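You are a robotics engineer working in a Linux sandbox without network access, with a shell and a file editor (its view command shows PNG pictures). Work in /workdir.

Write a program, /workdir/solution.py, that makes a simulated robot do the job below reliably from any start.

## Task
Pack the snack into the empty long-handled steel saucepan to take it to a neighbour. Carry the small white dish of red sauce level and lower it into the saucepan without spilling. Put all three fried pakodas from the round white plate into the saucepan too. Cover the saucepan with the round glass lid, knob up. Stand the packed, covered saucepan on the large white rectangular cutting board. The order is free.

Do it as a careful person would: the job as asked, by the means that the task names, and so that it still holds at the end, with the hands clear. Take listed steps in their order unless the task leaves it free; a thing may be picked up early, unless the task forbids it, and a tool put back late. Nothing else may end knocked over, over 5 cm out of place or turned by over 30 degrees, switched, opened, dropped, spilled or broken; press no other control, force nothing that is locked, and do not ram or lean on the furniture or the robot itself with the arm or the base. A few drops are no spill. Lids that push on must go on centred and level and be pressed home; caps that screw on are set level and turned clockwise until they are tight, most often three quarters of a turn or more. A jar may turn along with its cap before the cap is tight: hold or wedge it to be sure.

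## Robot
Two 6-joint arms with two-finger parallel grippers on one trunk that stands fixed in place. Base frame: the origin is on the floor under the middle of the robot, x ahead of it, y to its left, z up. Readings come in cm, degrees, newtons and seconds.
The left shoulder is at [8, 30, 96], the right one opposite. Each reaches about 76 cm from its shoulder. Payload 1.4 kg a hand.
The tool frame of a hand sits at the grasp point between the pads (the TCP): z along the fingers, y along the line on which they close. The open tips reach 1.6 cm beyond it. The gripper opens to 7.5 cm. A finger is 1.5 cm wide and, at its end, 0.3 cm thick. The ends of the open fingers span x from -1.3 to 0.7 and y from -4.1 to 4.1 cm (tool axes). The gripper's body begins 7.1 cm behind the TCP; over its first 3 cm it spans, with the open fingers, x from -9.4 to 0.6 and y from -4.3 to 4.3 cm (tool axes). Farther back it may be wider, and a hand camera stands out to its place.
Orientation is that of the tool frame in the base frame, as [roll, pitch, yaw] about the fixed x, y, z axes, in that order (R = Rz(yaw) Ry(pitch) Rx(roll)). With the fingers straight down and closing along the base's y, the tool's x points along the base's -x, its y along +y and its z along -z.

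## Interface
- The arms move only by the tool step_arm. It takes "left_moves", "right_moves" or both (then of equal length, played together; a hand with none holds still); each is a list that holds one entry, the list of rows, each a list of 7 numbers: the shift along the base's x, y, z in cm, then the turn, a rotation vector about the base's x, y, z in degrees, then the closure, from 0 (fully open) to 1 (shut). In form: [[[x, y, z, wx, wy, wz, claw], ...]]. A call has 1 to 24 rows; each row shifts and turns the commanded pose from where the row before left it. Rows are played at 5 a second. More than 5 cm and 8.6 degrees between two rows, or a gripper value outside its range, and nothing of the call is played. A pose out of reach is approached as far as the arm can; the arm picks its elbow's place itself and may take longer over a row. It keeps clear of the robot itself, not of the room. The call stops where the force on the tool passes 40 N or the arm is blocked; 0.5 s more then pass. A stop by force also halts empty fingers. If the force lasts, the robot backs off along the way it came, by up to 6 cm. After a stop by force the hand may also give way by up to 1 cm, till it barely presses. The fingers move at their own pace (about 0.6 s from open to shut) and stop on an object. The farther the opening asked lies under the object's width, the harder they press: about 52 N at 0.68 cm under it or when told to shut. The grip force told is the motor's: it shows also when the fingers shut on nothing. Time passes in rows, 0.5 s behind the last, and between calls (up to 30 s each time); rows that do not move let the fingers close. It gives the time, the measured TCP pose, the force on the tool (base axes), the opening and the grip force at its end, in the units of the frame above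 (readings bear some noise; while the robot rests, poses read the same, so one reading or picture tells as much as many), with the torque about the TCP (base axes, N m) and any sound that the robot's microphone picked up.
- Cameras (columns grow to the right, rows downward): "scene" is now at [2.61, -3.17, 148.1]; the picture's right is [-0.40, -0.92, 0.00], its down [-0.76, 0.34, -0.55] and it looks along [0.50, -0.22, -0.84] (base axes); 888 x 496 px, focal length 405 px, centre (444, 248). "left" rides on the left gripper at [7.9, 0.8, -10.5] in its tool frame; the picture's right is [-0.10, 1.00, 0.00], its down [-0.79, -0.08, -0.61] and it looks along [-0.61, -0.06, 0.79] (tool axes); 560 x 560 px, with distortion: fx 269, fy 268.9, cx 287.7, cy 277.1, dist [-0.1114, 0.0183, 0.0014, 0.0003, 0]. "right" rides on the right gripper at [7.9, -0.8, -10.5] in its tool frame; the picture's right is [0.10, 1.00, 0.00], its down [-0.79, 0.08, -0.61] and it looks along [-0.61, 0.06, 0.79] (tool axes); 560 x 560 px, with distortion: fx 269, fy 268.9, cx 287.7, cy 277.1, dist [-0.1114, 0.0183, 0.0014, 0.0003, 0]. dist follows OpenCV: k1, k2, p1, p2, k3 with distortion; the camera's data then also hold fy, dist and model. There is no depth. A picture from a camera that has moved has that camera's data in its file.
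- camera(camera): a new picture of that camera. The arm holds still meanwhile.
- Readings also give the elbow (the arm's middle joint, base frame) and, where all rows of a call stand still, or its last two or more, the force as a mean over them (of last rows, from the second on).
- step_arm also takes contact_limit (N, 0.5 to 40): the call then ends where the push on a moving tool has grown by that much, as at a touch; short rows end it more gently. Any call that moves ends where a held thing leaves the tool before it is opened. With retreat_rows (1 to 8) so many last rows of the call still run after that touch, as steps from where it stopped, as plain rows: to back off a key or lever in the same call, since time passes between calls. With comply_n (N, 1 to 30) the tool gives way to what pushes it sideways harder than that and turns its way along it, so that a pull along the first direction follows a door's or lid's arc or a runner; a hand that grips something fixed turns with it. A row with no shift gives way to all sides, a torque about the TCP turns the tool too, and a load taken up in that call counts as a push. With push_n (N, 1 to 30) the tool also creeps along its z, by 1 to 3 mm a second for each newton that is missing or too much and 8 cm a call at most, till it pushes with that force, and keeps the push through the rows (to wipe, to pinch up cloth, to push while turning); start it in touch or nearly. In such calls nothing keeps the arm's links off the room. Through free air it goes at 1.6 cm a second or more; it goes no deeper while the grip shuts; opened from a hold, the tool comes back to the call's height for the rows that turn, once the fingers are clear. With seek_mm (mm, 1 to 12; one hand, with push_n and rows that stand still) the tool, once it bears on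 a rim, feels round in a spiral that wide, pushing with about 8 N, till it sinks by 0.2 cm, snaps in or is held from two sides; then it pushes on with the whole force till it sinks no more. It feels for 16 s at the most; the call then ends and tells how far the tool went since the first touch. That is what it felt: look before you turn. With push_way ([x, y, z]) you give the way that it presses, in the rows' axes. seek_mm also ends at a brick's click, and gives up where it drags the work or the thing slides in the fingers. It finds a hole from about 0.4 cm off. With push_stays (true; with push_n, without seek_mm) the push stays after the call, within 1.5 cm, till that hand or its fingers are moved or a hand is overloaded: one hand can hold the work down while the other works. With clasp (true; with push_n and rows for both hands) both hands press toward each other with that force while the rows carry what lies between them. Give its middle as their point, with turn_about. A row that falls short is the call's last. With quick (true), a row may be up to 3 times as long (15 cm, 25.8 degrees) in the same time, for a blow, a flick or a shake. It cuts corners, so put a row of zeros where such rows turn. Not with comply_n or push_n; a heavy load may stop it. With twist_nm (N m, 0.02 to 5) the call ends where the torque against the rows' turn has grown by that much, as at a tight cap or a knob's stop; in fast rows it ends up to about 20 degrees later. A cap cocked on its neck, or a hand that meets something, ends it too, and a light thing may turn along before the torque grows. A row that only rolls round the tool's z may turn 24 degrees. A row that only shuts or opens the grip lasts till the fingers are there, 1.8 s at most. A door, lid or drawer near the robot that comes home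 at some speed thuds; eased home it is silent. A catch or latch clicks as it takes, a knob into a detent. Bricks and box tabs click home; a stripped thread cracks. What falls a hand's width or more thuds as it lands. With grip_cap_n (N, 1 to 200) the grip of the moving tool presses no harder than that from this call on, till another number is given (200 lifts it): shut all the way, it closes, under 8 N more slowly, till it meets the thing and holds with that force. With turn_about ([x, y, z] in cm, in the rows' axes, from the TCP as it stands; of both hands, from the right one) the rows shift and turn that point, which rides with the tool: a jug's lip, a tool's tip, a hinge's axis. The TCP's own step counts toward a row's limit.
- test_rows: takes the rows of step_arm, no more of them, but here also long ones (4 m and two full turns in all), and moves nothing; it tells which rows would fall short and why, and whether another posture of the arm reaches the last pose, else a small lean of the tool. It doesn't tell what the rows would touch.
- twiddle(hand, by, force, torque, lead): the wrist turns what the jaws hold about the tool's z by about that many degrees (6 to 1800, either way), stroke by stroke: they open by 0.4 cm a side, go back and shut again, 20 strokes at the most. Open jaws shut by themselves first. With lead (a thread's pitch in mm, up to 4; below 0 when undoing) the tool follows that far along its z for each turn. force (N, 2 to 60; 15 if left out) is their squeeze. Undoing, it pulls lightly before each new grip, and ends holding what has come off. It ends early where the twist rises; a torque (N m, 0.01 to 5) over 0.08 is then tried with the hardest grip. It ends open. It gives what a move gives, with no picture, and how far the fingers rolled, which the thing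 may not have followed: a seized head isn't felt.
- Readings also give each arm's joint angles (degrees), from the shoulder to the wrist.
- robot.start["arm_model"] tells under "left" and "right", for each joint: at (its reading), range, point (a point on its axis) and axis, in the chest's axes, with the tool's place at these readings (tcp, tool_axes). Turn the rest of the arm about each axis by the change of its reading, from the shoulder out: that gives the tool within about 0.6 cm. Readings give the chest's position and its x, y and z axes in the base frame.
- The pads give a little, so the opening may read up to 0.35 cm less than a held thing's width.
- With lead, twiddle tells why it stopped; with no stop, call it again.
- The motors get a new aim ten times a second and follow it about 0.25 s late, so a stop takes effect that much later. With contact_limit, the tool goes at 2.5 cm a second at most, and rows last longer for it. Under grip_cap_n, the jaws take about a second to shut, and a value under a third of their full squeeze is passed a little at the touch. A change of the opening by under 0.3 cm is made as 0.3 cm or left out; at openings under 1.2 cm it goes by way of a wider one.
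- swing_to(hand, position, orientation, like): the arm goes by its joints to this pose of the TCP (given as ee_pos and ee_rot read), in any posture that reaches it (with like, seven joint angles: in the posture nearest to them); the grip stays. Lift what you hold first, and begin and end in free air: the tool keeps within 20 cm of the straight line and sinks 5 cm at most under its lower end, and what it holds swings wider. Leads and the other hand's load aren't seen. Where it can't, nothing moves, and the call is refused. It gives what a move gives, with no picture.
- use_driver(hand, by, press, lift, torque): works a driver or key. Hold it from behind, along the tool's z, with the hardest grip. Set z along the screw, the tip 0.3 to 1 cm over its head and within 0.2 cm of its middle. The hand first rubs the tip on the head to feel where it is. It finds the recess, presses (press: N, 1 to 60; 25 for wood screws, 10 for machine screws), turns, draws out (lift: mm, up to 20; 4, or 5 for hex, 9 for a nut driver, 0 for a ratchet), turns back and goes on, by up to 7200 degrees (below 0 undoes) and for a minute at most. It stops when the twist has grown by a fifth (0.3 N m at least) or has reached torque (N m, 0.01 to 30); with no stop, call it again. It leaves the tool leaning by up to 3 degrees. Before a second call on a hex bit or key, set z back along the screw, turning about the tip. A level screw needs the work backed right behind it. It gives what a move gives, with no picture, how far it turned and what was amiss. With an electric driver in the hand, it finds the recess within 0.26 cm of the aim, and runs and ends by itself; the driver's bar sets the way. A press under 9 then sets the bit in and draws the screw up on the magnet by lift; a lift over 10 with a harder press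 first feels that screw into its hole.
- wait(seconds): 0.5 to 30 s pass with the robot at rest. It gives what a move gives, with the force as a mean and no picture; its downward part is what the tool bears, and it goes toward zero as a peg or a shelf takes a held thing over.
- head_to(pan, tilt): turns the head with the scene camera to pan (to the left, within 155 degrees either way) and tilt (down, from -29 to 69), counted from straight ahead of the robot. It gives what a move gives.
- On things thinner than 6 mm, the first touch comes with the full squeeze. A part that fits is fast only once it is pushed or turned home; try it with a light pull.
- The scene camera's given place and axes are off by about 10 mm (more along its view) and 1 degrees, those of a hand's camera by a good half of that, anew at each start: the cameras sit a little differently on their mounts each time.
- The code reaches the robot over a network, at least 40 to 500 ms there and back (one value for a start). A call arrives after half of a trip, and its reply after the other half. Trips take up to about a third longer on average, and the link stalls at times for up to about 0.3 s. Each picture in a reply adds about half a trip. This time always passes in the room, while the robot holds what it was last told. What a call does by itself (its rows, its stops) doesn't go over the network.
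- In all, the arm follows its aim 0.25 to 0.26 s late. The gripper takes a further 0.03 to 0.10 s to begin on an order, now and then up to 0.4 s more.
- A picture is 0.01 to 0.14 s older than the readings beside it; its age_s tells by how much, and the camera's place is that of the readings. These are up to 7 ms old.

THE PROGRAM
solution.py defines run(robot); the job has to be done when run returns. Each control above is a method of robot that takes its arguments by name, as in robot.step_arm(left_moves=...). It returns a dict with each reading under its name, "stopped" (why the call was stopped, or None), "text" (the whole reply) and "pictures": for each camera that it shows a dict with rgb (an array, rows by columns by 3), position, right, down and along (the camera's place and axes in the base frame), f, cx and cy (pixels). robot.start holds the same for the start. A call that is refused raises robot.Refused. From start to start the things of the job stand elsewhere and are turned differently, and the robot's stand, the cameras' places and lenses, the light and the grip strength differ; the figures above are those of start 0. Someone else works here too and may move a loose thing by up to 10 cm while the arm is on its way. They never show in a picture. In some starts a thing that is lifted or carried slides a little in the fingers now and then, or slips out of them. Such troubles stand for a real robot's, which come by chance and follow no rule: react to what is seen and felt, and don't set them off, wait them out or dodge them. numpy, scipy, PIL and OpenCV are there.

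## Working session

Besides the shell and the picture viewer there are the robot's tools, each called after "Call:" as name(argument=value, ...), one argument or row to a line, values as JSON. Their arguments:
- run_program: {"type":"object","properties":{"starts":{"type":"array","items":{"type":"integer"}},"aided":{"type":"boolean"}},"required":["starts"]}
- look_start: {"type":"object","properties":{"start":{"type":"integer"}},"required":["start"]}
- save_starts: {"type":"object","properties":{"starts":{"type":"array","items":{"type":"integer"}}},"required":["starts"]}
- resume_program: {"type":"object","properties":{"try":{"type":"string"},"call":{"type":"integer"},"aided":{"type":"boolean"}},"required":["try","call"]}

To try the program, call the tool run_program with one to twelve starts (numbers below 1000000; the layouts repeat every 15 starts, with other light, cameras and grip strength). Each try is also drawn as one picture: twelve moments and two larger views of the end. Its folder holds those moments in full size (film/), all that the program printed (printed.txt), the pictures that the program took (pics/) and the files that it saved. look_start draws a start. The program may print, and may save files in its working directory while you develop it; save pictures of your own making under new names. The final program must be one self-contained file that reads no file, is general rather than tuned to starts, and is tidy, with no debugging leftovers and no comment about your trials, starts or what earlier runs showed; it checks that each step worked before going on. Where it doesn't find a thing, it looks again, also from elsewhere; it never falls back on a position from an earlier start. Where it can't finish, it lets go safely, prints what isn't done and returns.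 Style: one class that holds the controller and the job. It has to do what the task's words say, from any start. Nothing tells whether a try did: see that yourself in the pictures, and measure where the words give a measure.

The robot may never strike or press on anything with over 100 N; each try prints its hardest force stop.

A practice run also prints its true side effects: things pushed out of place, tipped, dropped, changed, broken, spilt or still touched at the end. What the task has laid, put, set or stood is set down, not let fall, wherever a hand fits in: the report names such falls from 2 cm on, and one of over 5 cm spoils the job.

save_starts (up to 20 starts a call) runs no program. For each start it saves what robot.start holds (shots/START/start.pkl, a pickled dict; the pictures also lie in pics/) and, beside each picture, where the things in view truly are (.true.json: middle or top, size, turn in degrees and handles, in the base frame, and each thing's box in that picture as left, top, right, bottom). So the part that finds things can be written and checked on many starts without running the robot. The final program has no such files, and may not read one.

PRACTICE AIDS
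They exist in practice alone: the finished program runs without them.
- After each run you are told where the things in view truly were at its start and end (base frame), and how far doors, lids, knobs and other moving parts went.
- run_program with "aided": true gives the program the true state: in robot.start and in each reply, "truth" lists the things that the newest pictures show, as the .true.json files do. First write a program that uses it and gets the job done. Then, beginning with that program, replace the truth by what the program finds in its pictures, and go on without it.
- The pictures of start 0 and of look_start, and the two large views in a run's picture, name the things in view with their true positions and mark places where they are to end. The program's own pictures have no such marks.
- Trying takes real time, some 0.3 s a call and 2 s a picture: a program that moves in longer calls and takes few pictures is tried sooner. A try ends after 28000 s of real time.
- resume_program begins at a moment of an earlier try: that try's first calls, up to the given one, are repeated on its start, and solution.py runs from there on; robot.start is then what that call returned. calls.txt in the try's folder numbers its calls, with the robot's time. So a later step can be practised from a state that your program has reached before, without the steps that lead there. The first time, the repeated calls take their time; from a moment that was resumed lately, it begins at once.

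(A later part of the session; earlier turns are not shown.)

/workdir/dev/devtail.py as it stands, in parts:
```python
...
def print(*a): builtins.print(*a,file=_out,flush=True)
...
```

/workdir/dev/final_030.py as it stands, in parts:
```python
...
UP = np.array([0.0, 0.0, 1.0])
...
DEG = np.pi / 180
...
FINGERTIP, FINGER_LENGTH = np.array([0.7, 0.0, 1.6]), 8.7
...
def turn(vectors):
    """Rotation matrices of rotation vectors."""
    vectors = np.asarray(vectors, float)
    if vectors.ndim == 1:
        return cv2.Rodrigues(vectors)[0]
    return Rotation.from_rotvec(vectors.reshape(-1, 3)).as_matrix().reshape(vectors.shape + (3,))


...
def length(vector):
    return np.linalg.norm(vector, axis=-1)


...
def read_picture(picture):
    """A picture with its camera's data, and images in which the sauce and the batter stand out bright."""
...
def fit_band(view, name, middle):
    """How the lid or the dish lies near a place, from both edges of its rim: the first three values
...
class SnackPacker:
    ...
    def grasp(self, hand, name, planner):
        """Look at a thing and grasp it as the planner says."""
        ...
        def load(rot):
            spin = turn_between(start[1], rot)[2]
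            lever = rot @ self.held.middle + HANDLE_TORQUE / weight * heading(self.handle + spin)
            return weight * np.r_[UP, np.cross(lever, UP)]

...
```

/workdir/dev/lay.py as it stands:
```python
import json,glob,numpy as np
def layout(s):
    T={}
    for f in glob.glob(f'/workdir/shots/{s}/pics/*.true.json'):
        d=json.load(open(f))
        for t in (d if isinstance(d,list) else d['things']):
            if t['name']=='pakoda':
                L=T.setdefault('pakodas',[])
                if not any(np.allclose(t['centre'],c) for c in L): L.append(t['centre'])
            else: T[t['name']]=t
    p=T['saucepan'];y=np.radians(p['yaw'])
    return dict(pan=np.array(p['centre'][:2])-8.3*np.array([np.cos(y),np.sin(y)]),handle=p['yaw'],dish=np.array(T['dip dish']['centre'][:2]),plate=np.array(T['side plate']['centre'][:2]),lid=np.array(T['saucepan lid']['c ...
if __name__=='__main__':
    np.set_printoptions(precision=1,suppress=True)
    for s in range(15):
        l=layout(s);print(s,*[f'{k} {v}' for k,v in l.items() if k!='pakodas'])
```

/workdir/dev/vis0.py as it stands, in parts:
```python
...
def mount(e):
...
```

View /workdir/pics/v.png

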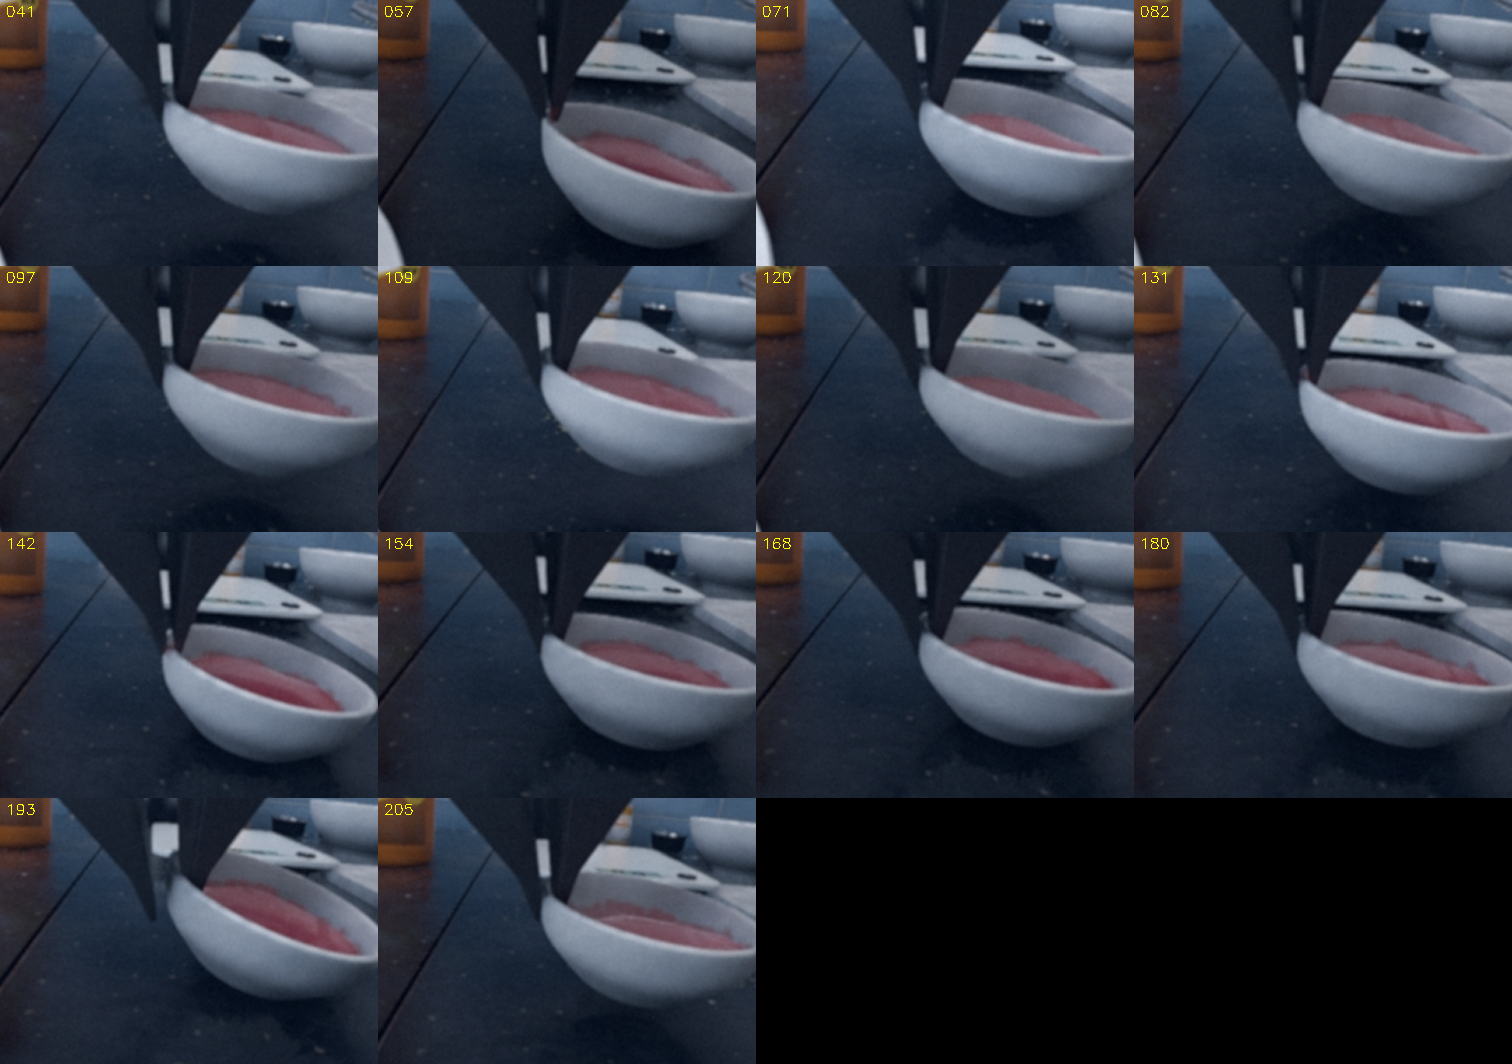

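```bash
cd /workdir/dev; cat > t_dep.py <<'E'
import pickle,glob,sys
exec(open('final_030.py').read())
np.set_printoptions(precision=2,suppress=True,linewidth=200)
from multiprocessing import Pool
def measure(pic,mount,gap,rot,middle):
    v=read_picture(pic)
    nearest=min(mount.masks,key=lambda g:abs(g-gap));v.hidden=cv2.dilate(mount.masks[nearest],np.ones((5,7)))>0
    v.position,v.axes=rot@mount.position,mount.axes@rot.T
    f=fit_band(v,'dish',rot@middle)
    c=rot@middle+f.state[:3];n=turn(np.r_[f.state[3:],0])@UP
    return (c-rot@FINGERTIP)@n,length(f.state[3:])/DEG,f.support
def one(d):
    try: L=pickle.load(open(d+'/log.pkl','rb'))
    except Exception: return None
    out=[]
    for lg in L['log']:
        h=lg['extra'].get('held')
        if h and h.name=='dish' and lg['cam']=='left':
            g=lg['read']['left_finger_gap'];rot=h.grasp.rots[0]
            dep,tl,sup=measure(lg['pic'],L['mount']['left'],g,rot,h.middle)
            first=not out or out[-1][0]!=id(None) and np.abs(out[-1][0]-rot).max()>1e-6
            out.append((rot,f"{'| L%d '%(np.arccos(-rot[2,2])/DEG) if first else ''}g{g:.2f}:{dep:.2f}{'?' if sup<0.5 else ''}"))
    return d[8:]+(' SLIP ' if 'dish slipped' in open(d+'/out.txt').read() else ' ')+' '.join(o[1] for o in out) if out else None
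if __name__=='__main__':
    with Pool(4) as p:
        for r in p.map(one,sorted(glob.glob('../runs/02[135]_*'))):
            if r: print(r[:230])
E
nproc; time python t_dep.py
```

```text
2multiprocessing.pool.RemoteTraceback: 
"""
Traceback (most recent call last):
  File "/workdir/dev/t_dep.py", line 21, in one
    first=not out or out[-1][0]!=id(None) and np.abs(out[-1][0]-rot).max()>1e-6
                     ^^^^^^^^^^^^^^^^^^^^^^^^^^^^^^^^^^^^^^^^^^^^^^^^^^^^^^^^^^
ValueError: The truth value of an array with more than one element is ambiguous. Use a.any() or a.all()
"""

The above exception was the direct cause of the following exception:

Traceback (most recent call last):
  File "/workdir/dev/t_dep.py", line 26, in <module>
    for r in p.map(one,sorted(glob.glob('../runs/02[135]_*'))):
             ~~~~~^^^^^^^^^^^^^^^^^^^^^^^^^^^^^^^^^^^^^^^^^^^^
ValueError: The truth value of an array with more than one element is ambiguous. Use a.any() or a.all()

real	0m20.132s
user	0m29.698s
sys	0m4.820s
```

```bash
cd /workdir/dev; sed -i 's/first=not out or out\[-1\]\[0\]!=id(None) and /first=not out or /; s/Pool(4)/Pool(2)/' t_dep.py; export OMP_NUM_THREADS=1 OPENBLAS_NUM_THREADS=1; time python t_dep.py
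```

```text
021_start18 | L39 g0.36:1.28 g0.36:1.59? g0.36:1.10 | L27 g0.20:0.70 g0.20:0.94 g0.20:0.86
021_start26 | L30 g0.27:0.99 g0.27:1.02 g0.27:0.98 | L27 g0.39:1.03 g0.39:1.13 g0.33:1.05 | L25 g0.36:0.87? g0.36:0.42 g0.36:1.16? | L25 g0.39:1.13? g0.39:1.09? g0.33:1.32?
021_start28 SLIP | L44 g0.23:0.91 g0.23:0.98? g0.23:0.86? | L25 g0.39:1.55? g0.37:1.33 | L25 g0.32:1.06 g0.30:1.13 g0.30:1.21
021_start29 | L47 g0.37:1.04 g0.37:1.04 g0.37:0.93 | L27 g0.37:1.16? g0.35:1.00 g0.25:1.85?
021_start30 | L39 g0.24:0.84 g0.24:1.04 g0.24:1.02 | L25 g0.32:1.02? g0.28:1.13 g0.28:1.26 | L25 g0.28:0.93? g0.28:1.12 g0.28:1.19?
021_start31 | L44 g0.25:1.63? g0.25:0.91? g0.23:0.89? g0.23:0.21? | L27 g0.29:1.18 g0.29:1.43 g0.29:1.24
021_start32 | L44 g0.40:0.67? g0.39:0.67? g0.39:0.94 | L25 g0.36:1.24 g0.36:1.11 g0.36:1.19
021_start34 | L33 g0.34:1.17 g0.32:1.27 g0.34:0.94
021_start35 | L42 g0.38:1.10 g0.35:1.05 g0.35:1.02 | L25 g0.22:0.67? g0.22:1.07 g0.19:0.52
021_start36 | L36 g0.29:0.76 g0.29:0.66 g0.29:0.74 | L25 g0.64:1.48? g0.64:1.60 g0.61:1.80
021_start38 | L44 g0.35:0.98 g0.35:1.04? g0.35:0.85 | L27 g0.38:1.57? g0.38:1.43 g0.29:1.33
021_start42 | L53 g0.27:1.15? g0.27:1.04? g0.25:0.99? | L27 g0.23:1.21? g0.21:1.08? g0.21:1.33
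023_start12 | L47 g0.29:0.90 g0.28:0.89 g0.28:1.10? | L25 g0.25:1.44? g0.23:1.57 g0.23:1.48?
023_start14 | L47 g0.36:1.10 g0.36:0.94 g0.36:1.01 | L25 g0.34:0.80 g0.34:0.69 g0.34:0.90
023_start17 | L47 g0.37:1.19 g0.33:1.09 g0.33:1.24? | L25 g0.37:1.07? g0.33:1.01? g0.33:1.20?
023_start20 | L42 g0.25:1.17? g0.23:1.75? g0.23:1.14? | L25 g0.25:1.06? g0.23:1.12 g0.23:1.18
023_start23 | L47 g0.30:1.24? g0.29:1.60? g0.29:1.55? | L27 g0.29:0.65? g0.28:1.28 g0.24:0.76
023_start26 | L30 g0.30:0.98 g0.27:0.97 g0.27:1.10
023_start27 | L44 g0.35:0.97 g0.35:0.90 g0.32:1.09 | L27 g0.19:0.86? g0.19:0.91 g0.19:1.09
023_start30 | L36 g0.38:0.95 g0.38:1.14 g0.38:0.96
023_start33 | L39 g0.40:1.05 g0.38:1.46 g0.38:1.10 | L25 g0.32:-0.09? g0.27:1.01 g0.21:0.64
023_start39 | L39 g0.37:0.91 g0.37:0.95 g0.37:0.86 | L25 g0.31:0.99? g0.31:1.08 g0.31:0.64
023_start41 | L30 g0.31:0.67 g0.30:0.69 g0.30:0.76
023_start7 | L44 g0.31:1.25 g0.31:1.28? g0.31:1.14? | L27 g0.23:1.53? g0.23:1.15 g0.23:1.27
025_start26 SLIP | L30 g0.33:1.16 g0.30:1.12
025_start41 | L33 g0.36:0.92 g0.34:0.89 g0.28:0.74 | L30 g0.37:0.90 g0.36:0.85 g0.36:0.88
025_start47 | L44 g0.31:1.19 g0.31:1.11 g0.31:0.91? | L27 g0.31:1.22? g0.30:0.99 g0.29:1.04?
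025_start54 | L39 g0.35:0.73 g0.35:0.79 g0.22:2.30? | L25 g0.32:1.19? g0.29:1.36 g0.26:0.77
025_start56 SLIP | L33 g0.33:0.78 g0.33:0.75 g0.33:0.76 | L25 g0.37:1.37? | L25 g0.41:0.90? g0.37:1.00 g0.30:0.91
025_start57 | L44 g0.27:0.90 g0.27:1.15? g0.27:0.98? | L25 g0.27:1.14? g0.24:1.25 g0.24:1.23
real	1m19.024s
user	2m16.958s
sys	0m8.940s
```

```bash
cd /workdir/dev; sed -n '/def as_felt/,/def see_loose/p' final_030.py; cat ../runs/030_start79/pics/238_scene.json | head -c 600; ls ../shots | head -30 | tr '\n' ' '; python - <<'E'
import cv2,numpy as np
ims=[]
for n,(x,y) in ((238,(360,250)),(240,(300,300)),(242,(490,230)),(244,(240,310))):
    im=cv2.imread(f'../runs/030_start79/pics/{n}_scene.png');ims.append(cv2.resize(im[y-70:y+70,x-90:x+90],None,fx=3,fy=3,interpolation=cv2.INTER_CUBIC))
cv2.imwrite('../pics/v.png',np.vstack([np.hstack(ims[:2]),np.hstack(ims[2:])]))
E
```

```text
    def as_felt(self, view, point):
        """Where to send the tool for a point seen in a picture: the hand's play is taken out."""
        if view.camera == "scene":
            return point
        state = self.state.copy()
        state[STATE["play"]] = 0
        position, axes = self.camera_pose(view, state)
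        return position + (view.axes @ (point - view.position)) @ axes

    def in_view(self, view, eyes, axes, points):
        """Which points a camera shows from one pose or from many, with the saucepan's wall in the way."""
        rays = points - eyes[..., None, :]
        seen = visible(view, to_pixels(view, rays @ np.swapaxes(axes, -1, -2)))
        pan = self.rim("pan")
        to_rim = np.clip((points[:, 2] + 0.5 - pan[2]) / np.minimum(rays[..., 2], -0.1), 0, 1)[..., None]
        inside = [flat(points - share * to_rim * rays - pan) < 8.4 for share in np.linspace(0, 1, 5)]
        return seen & (np.all(inside, axis=0) | ~np.any(inside, axis=0))

    def see_pakodas(self, view, known, middle, radius):
        """The pakodas that a picture shows round a point, and those known ones that it can't show."""
        found = [self.as_felt(view, place) for place in find_pakodas(view, middle, radius)]
        return found + [place for place in known if all(flat(place - other) > 2.5 for other in found) and
                        (flat(place - middle) > radius or
                         not self.in_view(view, view.position, view.axes, place + circle(1.3, 6)).all())]

    def see_loose(self, view):
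{"position": [3.87, -1.19, 148.63], "right": [-0.1402, -0.9901, 0.0], "down": [-0.7794, 0.1103, -0.6167], "along": [0.6107, -0.0864, -0.7872], "f": 347.4, "cx": 444.0, "cy": 248.0, "age_s": 0.045}0 1 10 11 12 13 14 2 3 4 5 6 7 8 9 
```

View /workdir/pics/v.png

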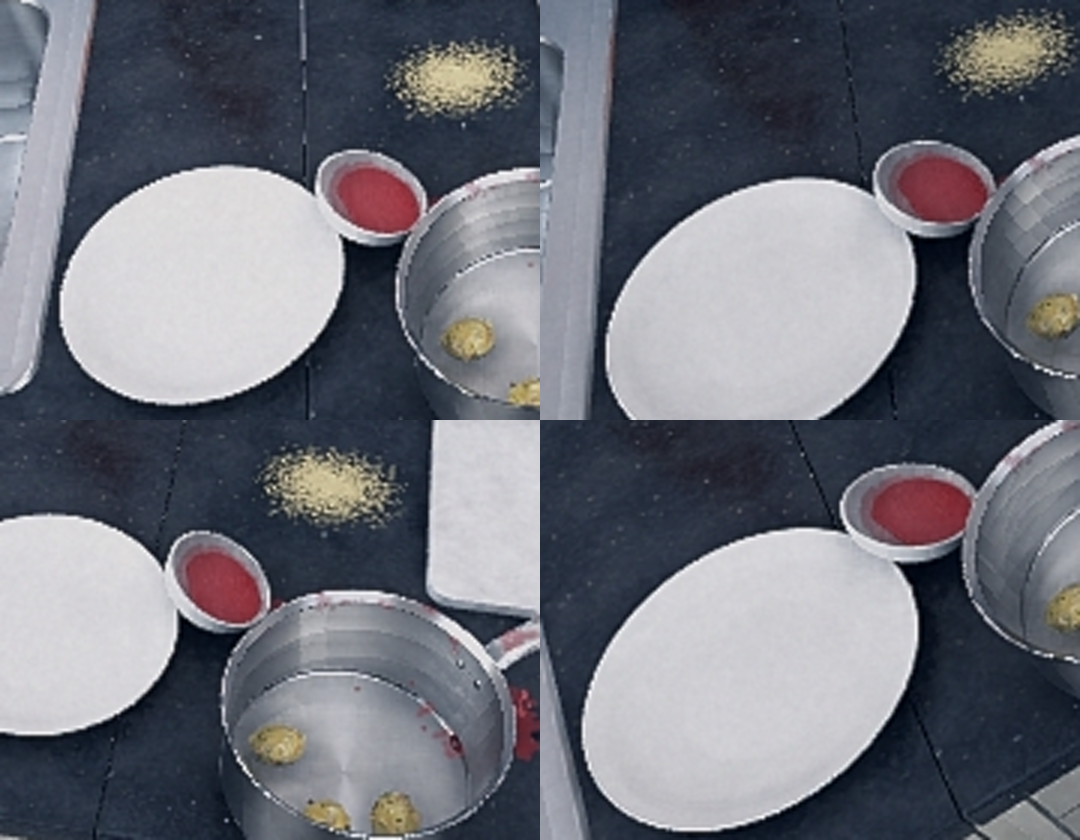

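```bash
cd /workdir/dev; cat > t_psl.py <<'E'
import pickle,glob,numpy as np
np.set_printoptions(precision=1,suppress=True,linewidth=200)
for d in sorted(glob.glob('../runs/0[12]*_*')):
    try: L=pickle.load(open(d+'/log.pkl','rb'))
    except Exception: continue
    mv=L['moves']
    for k,m in enumerate(mv):
        r=m['read']
        if r.get('stopped') and 'left the tool' in r['stopped']:
            h='left' if 'left hand' in r['stopped'] else 'right'
            j=k
            while j>0 and 'grip_cap_n' not in mv[j]['kw']: j-=1
            cap=mv[j]['kw'].get('grip_cap_n');dt=r['time_s']-mv[j]['read']['time_s']
            lg=[l for l in L['log'] if l['call']<m['call']][-1];st=lg['state']
            p=np.array(r[h+'_ee_pos'])
            print(d[8:],h,'cap',cap,'w',mv[j]['read'][h+'_finger_gap'],'gap',r[h+'_finger_gap'],f'dt {dt:.1f} z {p[2]-87:.1f} from pan {np.hypot(*(p[:2]-st[19:21])):.1f}')
E
python t_psl.py 2>&1 | tail -70
```

```text
Traceback (most recent call last):
  File "/workdir/dev/t_psl.py", line 6, in <module>
    mv=L['moves']
       ~^^^^^^^^^
KeyError: 'moves'
```

```bash
cd /workdir/dev; sed -i "s/mv=L\['moves'\]/mv=L.get('moves',[])/" t_psl.py; python t_psl.py 2>&1 | tail -70
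```

```text
013_start1 left cap 2.5 w 3.28 gap 1.91 dt 2.6 z 3.8 from pan 31.3
013_start1 left cap 2.5 w 3.33 gap 1.48 dt 4.0 z 4.4 from pan 34.7
013_start1 left cap 2.5 w 2.74 gap 0.23 dt 2.2 z 3.8 from pan 31.2
013_start12 left cap 2.5 w 3.52 gap 1.39 dt 2.6 z 4.7 from pan 21.4
013_start12 left cap 5.0 w 3.28 gap 2.5 dt 2.8 z 2.2 from pan 28.6
013_start12 left cap 2.5 w 3.62 gap 2.02 dt 2.2 z 4.0 from pan 27.7
013_start13 left cap 5.0 w 2.71 gap 0.0 dt 5.2 z 3.5 from pan 30.5
013_start13 left cap 5.0 w 2.5 gap 0.0 dt 3.2 z 3.8 from pan 26.9
013_start13 left cap 5.0 w 2.6 gap 0.38 dt 2.6 z 4.2 from pan 31.0
013_start13 left cap 5.0 w 0.59 gap 0.59 dt 0.0 z 2.6 from pan 31.4
013_start2 left cap 2.5 w 3.1 gap 1.51 dt 4.9 z 5.7 from pan 19.5
013_start2 left cap 2.5 w 2.57 gap 1.16 dt 4.5 z 4.6 from pan 28.3
013_start2 left cap 5.0 w 3.13 gap 2.57 dt 2.4 z 3.5 from pan 19.9
013_start3 left cap 2.5 w 2.99 gap 0.0 dt 2.8 z 4.5 from pan 31.5
013_start3 left cap 5.0 w 3.38 gap 1.56 dt 2.1 z 2.9 from pan 27.7
013_start4 left cap 2.5 w 3.57 gap 1.1 dt 6.4 z 7.2 from pan 27.3
013_start7 left cap 2.5 w 3.16 gap 1.25 dt 2.8 z 4.5 from pan 27.5
013_start9 left cap 5.0 w 3.36 gap 2.04 dt 2.9 z 4.3 from pan 35.4
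013_start9 left cap 5.0 w 2.68 gap 0.0 dt 3.6 z 3.7 from pan 33.9
014_start16 left cap 3 w 3.36 gap 0.0 dt 3.4 z 3.5 from pan 24.3
014_start16 left cap 3 w 3.34 gap 0.0 dt 2.8 z 3.5 from pan 16.9
014_start19 left cap 3 w 3.15 gap 1.46 dt 2.1 z 3.9 from pan 19.4
014_start22 left cap 3 w 3.38 gap 2.44 dt 1.4 z 3.6 from pan 16.1
014_start26 left cap 3 w 3.39 gap 2.34 dt 7.5 z 8.9 from pan 24.4
014_start26 left cap 3 w 3.36 gap 2.7 dt 1.8 z 3.4 from pan 30.3
014_start28 left cap 60 w 0.18 gap 0.0 dt 9.8 z 12.2 from pan 23.7
014_start29 left cap 3 w 3.31 gap 1.54 dt 2.6 z 5.4 from pan 32.3
014_start29 left cap 3 w 3.08 gap 2.69 dt 1.7 z 3.5 from pan 24.1
014_start29 left cap 60 w 0.35 gap 0.0 dt 5.2 z 12.4 from pan 27.0
021_start28 left cap 60 w 0.39 gap 0.0 dt 8.8 z 13.7 from pan 11.7
021_start29 left cap 3 w 2.99 gap 1.4 dt 15.3 z 5.4 from pan 4.5
021_start29 right cap 60 w 4.03 gap 0.0 dt 7.3 z 15.8 from pan 24.4
021_start30 left cap 3 w 3.43 gap 2.34 dt 9.2 z 13.3 from pan 0.5
021_start31 left cap 3 w 3.53 gap 0.29 dt 2.7 z 4.5 from pan 16.4
021_start35 left cap 3 w 3.14 gap 0.0 dt 6.5 z 9.5 from pan 20.1
021_start36 left cap 3 w 3.36 gap 2.94 dt 1.9 z 3.3 from pan 24.8
021_start36 left cap 3 w 4.29 gap 0.0 dt 5.0 z 4.6 from pan 16.6
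021_start38 left cap 3 w 3.36 gap 0.59 dt 8.0 z 12.8 from pan 11.7
021_start38 left cap 3 w 2.5 gap 0.0 dt 2.5 z 4.2 from pan 16.9
021_start42 left cap 3 w 3.28 gap 1.87 dt 9.2 z 13.3 from pan 1.5
022_start0 left cap 3 w 2.76 gap 0.0 dt 2.6 z 4.3 from pan 34.1
022_start0 left cap 3 w 1.25 gap 1.25 dt 0.0 z 3.0 from pan 29.1
022_start0 left cap 3 w 1.3 gap 1.3 dt 0.0 z 3.6 from pan 24.7
022_start1 left cap 3 w 3.04 gap 2.79 dt 1.3 z 2.0 from pan 31.1
022_start1 left cap 3 w 2.0 gap 0.0 dt 2.2 z 2.1 from pan 37.8
022_start12 left cap 3 w 3.34 gap 2.68 dt 1.8 z 3.1 from pan 20.6
022_start12 left cap 3 w 2.76 gap 0.0 dt 2.7 z 4.3 from pan 32.0
022_start4 left cap 3 w 3.25 gap 1.97 dt 2.0 z 3.8 from pan 29.9
022_start4 left cap 3 w 2.99 gap 0.49 dt 2.3 z 4.0 from pan 23.2
022_start5 left cap 3 w 3.65 gap 2.84 dt 2.2 z 2.2 from pan 29.3
022_start7 left cap 3 w 3.35 gap 1.48 dt 3.9 z 6.1 from pan 30.9
022_start7 left cap 3 w 3.2 gap 1.83 dt 1.6 z 4.7 from pan 27.4
022_start7 left cap 3 w 2.73 gap 1.36 dt 6.5 z 4.5 from pan 27.9
022_start7 left cap 3 w 2.54 gap 1.09 dt 1.9 z 5.5 from pan 23.7
022_start7 left cap 3 w 3.16 gap 1.44 dt 2.2 z 5.1 from pan 20.4
022_start7 left cap 3 w 3.35 gap 0.0 dt 2.6 z 4.7 from pan 20.7
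023_start27 left cap 3 w 2.82 gap 0.0 dt 7.2 z 10.9 from pan 17.9
023_start27 right cap 60 w 4.0 gap 0.0 dt 5.5 z 7.7 from pan 24.9
023_start33 left cap 3 w 2.75 gap 1.43 dt 6.2 z 10.8 from pan 19.1
023_start41 left cap 3 w 3.4 gap 0.0 dt 2.6 z 4.4 from pan 23.1
023_start41 left cap 3 w 0.0 gap 0.0 dt 0.0 z 3.0 from pan 22.4
023_start7 left cap 3 w 2.61 gap 0.47 dt 2.1 z 4.4 from pan 24.1
023_start7 left cap 3 w 2.69 gap 1.64 dt 1.6 z 3.8 from pan 22.6
023_start7 left cap 3 w 2.89 gap 0.9 dt 6.0 z 13.5 from pan 19.8
025_start26 left cap 3 w 3.39 gap 0.0 dt 2.9 z 4.6 from pan 22.4
025_start26 left cap 3 w 3.0 gap 0.0 dt 7.2 z 9.6 from pan 22.8
025_start26 left cap 3 w 2.82 gap 1.59 dt 6.5 z 10.4 from pan 15.4
025_start26 left cap 60 w 0.33 gap 0.0 dt 7.3 z 18.6 from pan 10.8
025_start56 left cap 3 w 2.74 gap 1.7 dt 1.8 z 4.6 from pan 31.4
025_start56 left cap 60 w 0.37 gap 0.0 dt 4.8 z 6.3 from pan 22.9
```

```bash
cd /workdir; for f in runs/021_start30 runs/021_start42; do echo == $f; grep -n -B3 -A9 "left the tool" $f/out.txt | sed 's/  */ /g' | cut -c1-170 | head -30; done; cat dev/sim2.py; grep -n "delivered\|relaid" dev/p*.py dev/sim.py | cut -c1-170
```

```text
== runs/021_start30
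116-[110 215.3s] move short 0.69 rot 0.2 left [54.19 21.78 91.5 ] gap 3.43 grip 4.3 F [-0.3, 1.6, -1.5]
117- pakoda true [55.4 21.6 90.7] yaw -89.0 tilt 0 [89.4, 91.9] err [-1.21 0.18]
118-== set_down pakoda ('pan',)
119: STOP 112 stopped in row 2 (left hand): the held thing left the tool; the commanded pose is now the measured one
120-Setback: the pakoda slipped out of the fingers
121- pic 32 [116 230.0s] scene recover/survey
122- seen board true [ 72. -25.1 87.5] yaw -90.0 tilt 0 [87.0, 88.1] (old) err [-0.58 0.34]
123- seen plate true [51.5 21.3 88. ] yaw -90.0 tilt 0 [87.0, 89.0] (old) err [-1.01 -0. ]
124- seen pan true [45.54 -1.06 91.9 ] yaw -157.0 tilt 0 [87.0, 96.7] err [-1.02 0.04]
125- seen dish true [62. 4. 88.5] yaw -90.0 tilt 0 [87.0, 90.0] err [-0.88 0.03]
126- seen lid true [ 45.6 -46.4 89.9] yaw -20.0 tilt 0 [87.0, 92.8] err [-0.47 0.16]
127- pakodas 0
128- pakodas 2 [44.85 3.16 88.36] err [-0.65 -0.04] [48.25 -0.4 88.36] err [-0.25 0.2 ]
== runs/021_start42
69- pakoda true [48.8 20.4 90.7] yaw -89.0 tilt 4 [89.3, 92.1] err [-0.27 -0.02]
70-== set_down pakoda ('pan',)
71- ! 69 heard: thud
72: STOP 69 stopped in row 20 (left hand): the held thing left the tool; the commanded pose is now the measured one
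73-Setback: the pakoda slipped out of the fingers
74- pic 24 [72 130.1s] scene recover/survey
75- seen board true [ 72. -30.1 87.5] yaw -90.0 tilt 0 [87.0, 88.1] (old) err [ 0.14 -0.08]
76- seen plate true [51.5 16.3 88. ] yaw -90.0 tilt 0 [87.0, 89.0] (old) err [ 0.02 -0.06]
77- seen pan true [44.55 -3.23 91.9 ] yaw -159.0 tilt 0 [87.0, 96.7] err [-0.22 0.01]
78- seen dish true [62. -1. 88.5] yaw -90.0 tilt 0 [87.0, 90.0] err [-0.02 -0.13]
79- seen lid true [ 48.1 -43.3 89.9] yaw 175.0 tilt 0 [87.0, 92.8] err [ 0. -0.01]
80- pakodas 2 [48.74 12.21 88.9 ] err [-0.26 -0.09] [55.24 16.23 88.9 ] err [-0.26 -0.07]
81- pakodas 3 [49.18 12.33 88.3 ] err [0.18 0.03] [55.77 16.41 88.3 ] err [0.27 0.11] [48.71 -2.43 88.3 ] err [ 0.71 -0.13]
import sys;ARGS=sys.argv[1:];__name__='x'
exec(open('sim.py').read())
class S2(Sim):
    def note_move(s,name,was,place,angle=0.0):
        if name=='pakoda':
            s.n+=1
            if s.n in s.bad:
                for _ in range(100):
                    place=s.rim('pan')+s.rng.uniform(0,s.spread)*heading(s.rng.uniform(0,7))
                    if all(flat(place-p)>3.2 for p in s.packed): break
                d=place-s.rim('pan');s.robot.log.append(f'ROLL{s.n} r{flat(d):.1f}@{wrap(bearing(d)-s.radial("left",s.rim("pan")))/DEG:.0f}')
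        Sim.note_move(s,name,was,place,angle)
    def unpack_one(s,**k):
        n=len(s.packed);Sim.unpack_one(s,**k)
        if len(s.packed)<n: d=s.loose[0]-s.rim('pan');s.robot.log.append(f'UNPACK r{flat(d):.1f}@{wrap(bearing(d)-s.radial("left",s.rim("pan")))/DEG:.0f}')
    def stand_on_board(s): pass
    def cover(s): pass
for seed in eval(ARGS[0]):
    k=seed%15;l=lay.layout(k);b=S2(l);b.rng=np.random.default_rng(seed);b.n=0;b.bad=[(1,),(2,),(3,),(2,3),(1,2)][seed%5];b.spread=float(ARGS[1])
    try: b.do_job()
    except RuntimeError: pass
    except Exception: traceback.print_exc()
    print(seed,*[x.replace('\n  ','') for x in b.robot.log if not any(w in x for w in('PAN','rows','end'))],flush=True)
dev/p2_core.py:15:        self.delivered = self.relaid = 0
dev/p5_job.py:276:        if score > (-2.5 if self.relaid < PAKODAS - 1 else -np.inf):
dev/p5_job.py:283:            self.packed, self.delivered, self.relaid = packed, self.delivered - 1, self.relaid + 1
dev/p5_job.py:326:            counts = len(self.packed), self.delivered
dev/p5_job.py:338:            self.delivered += 1
```

```bash
cd /workdir/dev; cat sim.py; cat ed.py
```

```text
# kinematic stand-in for the robot: checks the planning on all layouts
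exec(open('off.py').read())
import lay,time,traceback
START=pickle.load(open('../shots/0/start.pkl','rb'));MOUNT=V.load(10)['mount'];PIC=V.load(10)['log'][0]['pic']
class Kin:
    def __init__(s):
        s.start=START;s.r={k:v for k,v in START.items() if k!='pictures'};s.t=0;s.calls=0
    def step_arm(s,**kw):
        b=s.b;s.calls+=1
        for h in HANDS:
            if h+'_moves' not in kw: continue
            p,R=b.read_pose(h);q=b.joints(h);rows=np.array(kw[h+'_moves'][0])
            assert length(rows[:,:3]).max()<=5 and length(rows[:,3:6]).max()<=8.6
            for row in rows:
                p=p+row[:3];R=turn(row[3:6]*DEG)@R;q,miss=inverse(b.arm[h],p,R,q)
                if miss>.3: s.log.append(f'MISS{miss:.1f}')
                s.elbow=min(s.elbow,q[2]/DEG)
            p,R=forward(b.arm[h],q)[:2];J=np.zeros(7);J[JOINTS]=q/DEG;g=7.5*(1-rows[-1,6])
            s.r={**s.r,h+'_ee_pos':p,h+'_ee_rot':Rotation.from_matrix(R).as_euler('xyz',degrees=True),h+'_joint angles':J,h+'_finger_gap':g if g>0 else s.width,'stopped':None}
        s.t+=len(rows)*.2+.9
        return s.r
    def head_to(s,**k): return s.r
    class Refused(Exception): pass
class Sim(SnackPacker):
    def __init__(s,l,off=None):
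        r=Kin();SnackPacker.__init__(s,r);r.b=s;r.log=[];r.elbow=180;s.mount=MOUNT
        for h in HANDS:
            v=read_picture(PIC);v.hidden=cv2.dilate(MOUNT[h].masks[max(MOUNT[h].masks)],np.ones((15,15)))>0;MOUNT[h].view=v
            if off is not None: s.state[STATE[h]]=off
        for n in ('pan','dish','plate','lid','board'): s.state[STATE[n][:2]]=l[n];s.forget(n,.3)
        s.handle=l['handle']*DEG;s.loose=[s.pakoda_level(p) for p in l['pakodas']]
    def calibrate_mount(s,h): return True
    def prepare(s):
        s.move_both({h:(at_height(s.pose(h)[0],103),leaning(s.radial(h,s.pose(h)[0]),25*DEG)) for h in HANDS});s.move_both({h:s.park_pose(h) for h in HANDS})
    def survey(s): pass
    def see_loose(s,v): pass
    def calibrate(s): pass
    def picture(s,c): return None
    def find(s,v,n): return s.place_of(n)
    def sight(s,v,n,**k): return s.place_of(n)
    def sight_all(s,v,n): return s.place_of(n)
    def see_pakodas(s,v,known,*a): return known
    def land(s,p,R): s.move(s.held.hand,p,R);return 0
    def ease(s,p,R): s.robot.log.append(f'end{length(s.pose(s.held.hand)[0]-p):.1f}');return 0
    def shift_pan(s,planner,target=None):
        s.robot.width=.7;pl=planner();h='right';s.robot.log.append(f'\n   PAN {s.rim("pan")[:2].round(1)} -> {pl.spot[:2].round(1)} turn{turn_between(pl.rot,pl.keys[0][1])[2]/DEG:.0f} sc{pl.score:.1f}');SnackPacker.shift_pan(s,planner,target)
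    def play(s,rows,**k):
        if 'contact_limit' in k:
            r=np.array(rows['right']);s.robot.log.append(f'rows{len(r)} max{length(r[:,:3]).max():.1f}/{length(r[:,3:]).max():.1f} way{length(r[:,:3]).sum():.0f}')
        return SnackPacker.play(s,rows,**k)
    def recover(s): raise RuntimeError('setback')
    def travel(s,h,p,R,*a):
        try: SnackPacker.travel(s,h,p,R,*a)
        except Setback:
            a,A=s.pose(h);print('TRAVEL',a,np.array(posture(s.arm[h],a,A))/[1,DEG,DEG,DEG],p,np.array(posture(s.arm[h],p,R))/[1,DEG,DEG,DEG],s.spare(h,a,A),s.spare(h,p,R),length(turn_between(A,R))/DEG,traceback.extract_stack()[-2].name);raise
    def look(s,h,pts,rots):
        SnackPacker.look(s,h,pts,rots);p,R=s.pose(h);m=s.mount[h];e=p+R@m.position;d=e-pts.mean(0)
        if VERB: s.robot.log.append(f'(see {s.in_view(m.view,e,m.axes@R.T,pts).mean():.2f} el{np.degrees(np.arctan2(d[2],flat(d))):.0f} d{length(d):.0f})')
    def take(s,h,n,planner):
        s.robot.width={'dish':.3,'pan':.7,'lid':3.9,'pakoda':2.8}[n];SnackPacker.take(s,h,n,planner)
        g=s.held.grasp;R=g.rots[0];p=g.positions[0]
        if n=='pakoda': s.robot.log.append(f'\n   take th{np.degrees(np.arccos(-R[2,2])):.0f} close{wrap(2*bearing(R[:,1]))/2/DEG:.0f} ytilt{np.degrees(R[2,1]):.0f} z{p[2]:.1f} sp{s.spare(h,p,R):.1f}')
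        if n!='pakoda': s.robot.log.append(f'\n   {n} th{np.degrees(np.arccos(-R[2,2])):.0f} sw{wrap(bearing(R[:,2])-s.radial(h,p))/DEG:.0f} sp{s.spare(h,p,R):.1f}')
    def set_down(s,planner,target=None):
        h,n=s.held.hand,s.held.name;pl=planner()
        if pl is not None and n!='pakoda':
            P=np.array([k[0] for k in pl.keys])[None];R=np.array([k[1] for k in pl.keys])[None];P,R=between(P,R,5)
            room=clearance(placed(hand_points(s.gap(h)+GRIPS[n].parting,s.mount[h],.6),P,R),s.obstacles('floors','counter',*s.parts(n))).min()
            d=pl.spot-s.rim('pan');w=f'r{flat(d):.1f}@{wrap(bearing(d)-s.radial(h,s.rim("pan")))/DEG:.0f}' if target=='pan' else f'{pl.spot[:2].round(1)} d{s.distance("left" if target!="board" else h,pl.spot):.1f}'
            s.robot.log.append(f'-> {w} room{room:.1f} sp{s.spare(h,P,R).min():.1f} sc{pl.score:.1f}')
        SnackPacker.set_down(s,planner,target)
VERB='v' in sys.argv
LID={1:[44.5,-49.5]}
if __name__=='__main__':
  for k in eval(sys.argv[1]):
    l=lay.layout(k);b=Sim(l);t=time.time()
    try: b.do_job()
    except RuntimeError: pass
    except Exception: traceback.print_exc()
    print(k,f'd{flat(l["pan"]-[8,30]):.1f} hd{l["handle"]} T{b.robot.t:.0f} calls{b.robot.calls} elbow{b.robot.elbow:.0f} cpu{time.time()-t:.0f}',*b.robot.log)
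def sub(f,a,b,n=1):
    s=open(f).read();assert s.count(a)>=1,(f,a);assert n==0 or s.count(a)==n,(f,a,s.count(a));open(f,'w').write(s.replace(a,b))
def block(f,start,end,new):
    s=open(f).read();i=s.index(start);j=s.index(end,i) if end else len(s);open(f,'w').write(s[:i]+new+s[j:])
G,P,C,M,L,J='p1a_geom.py','p1c_pics.py','p2_core.py','p3_move.py','p4_look.py','p5_job.py'
```

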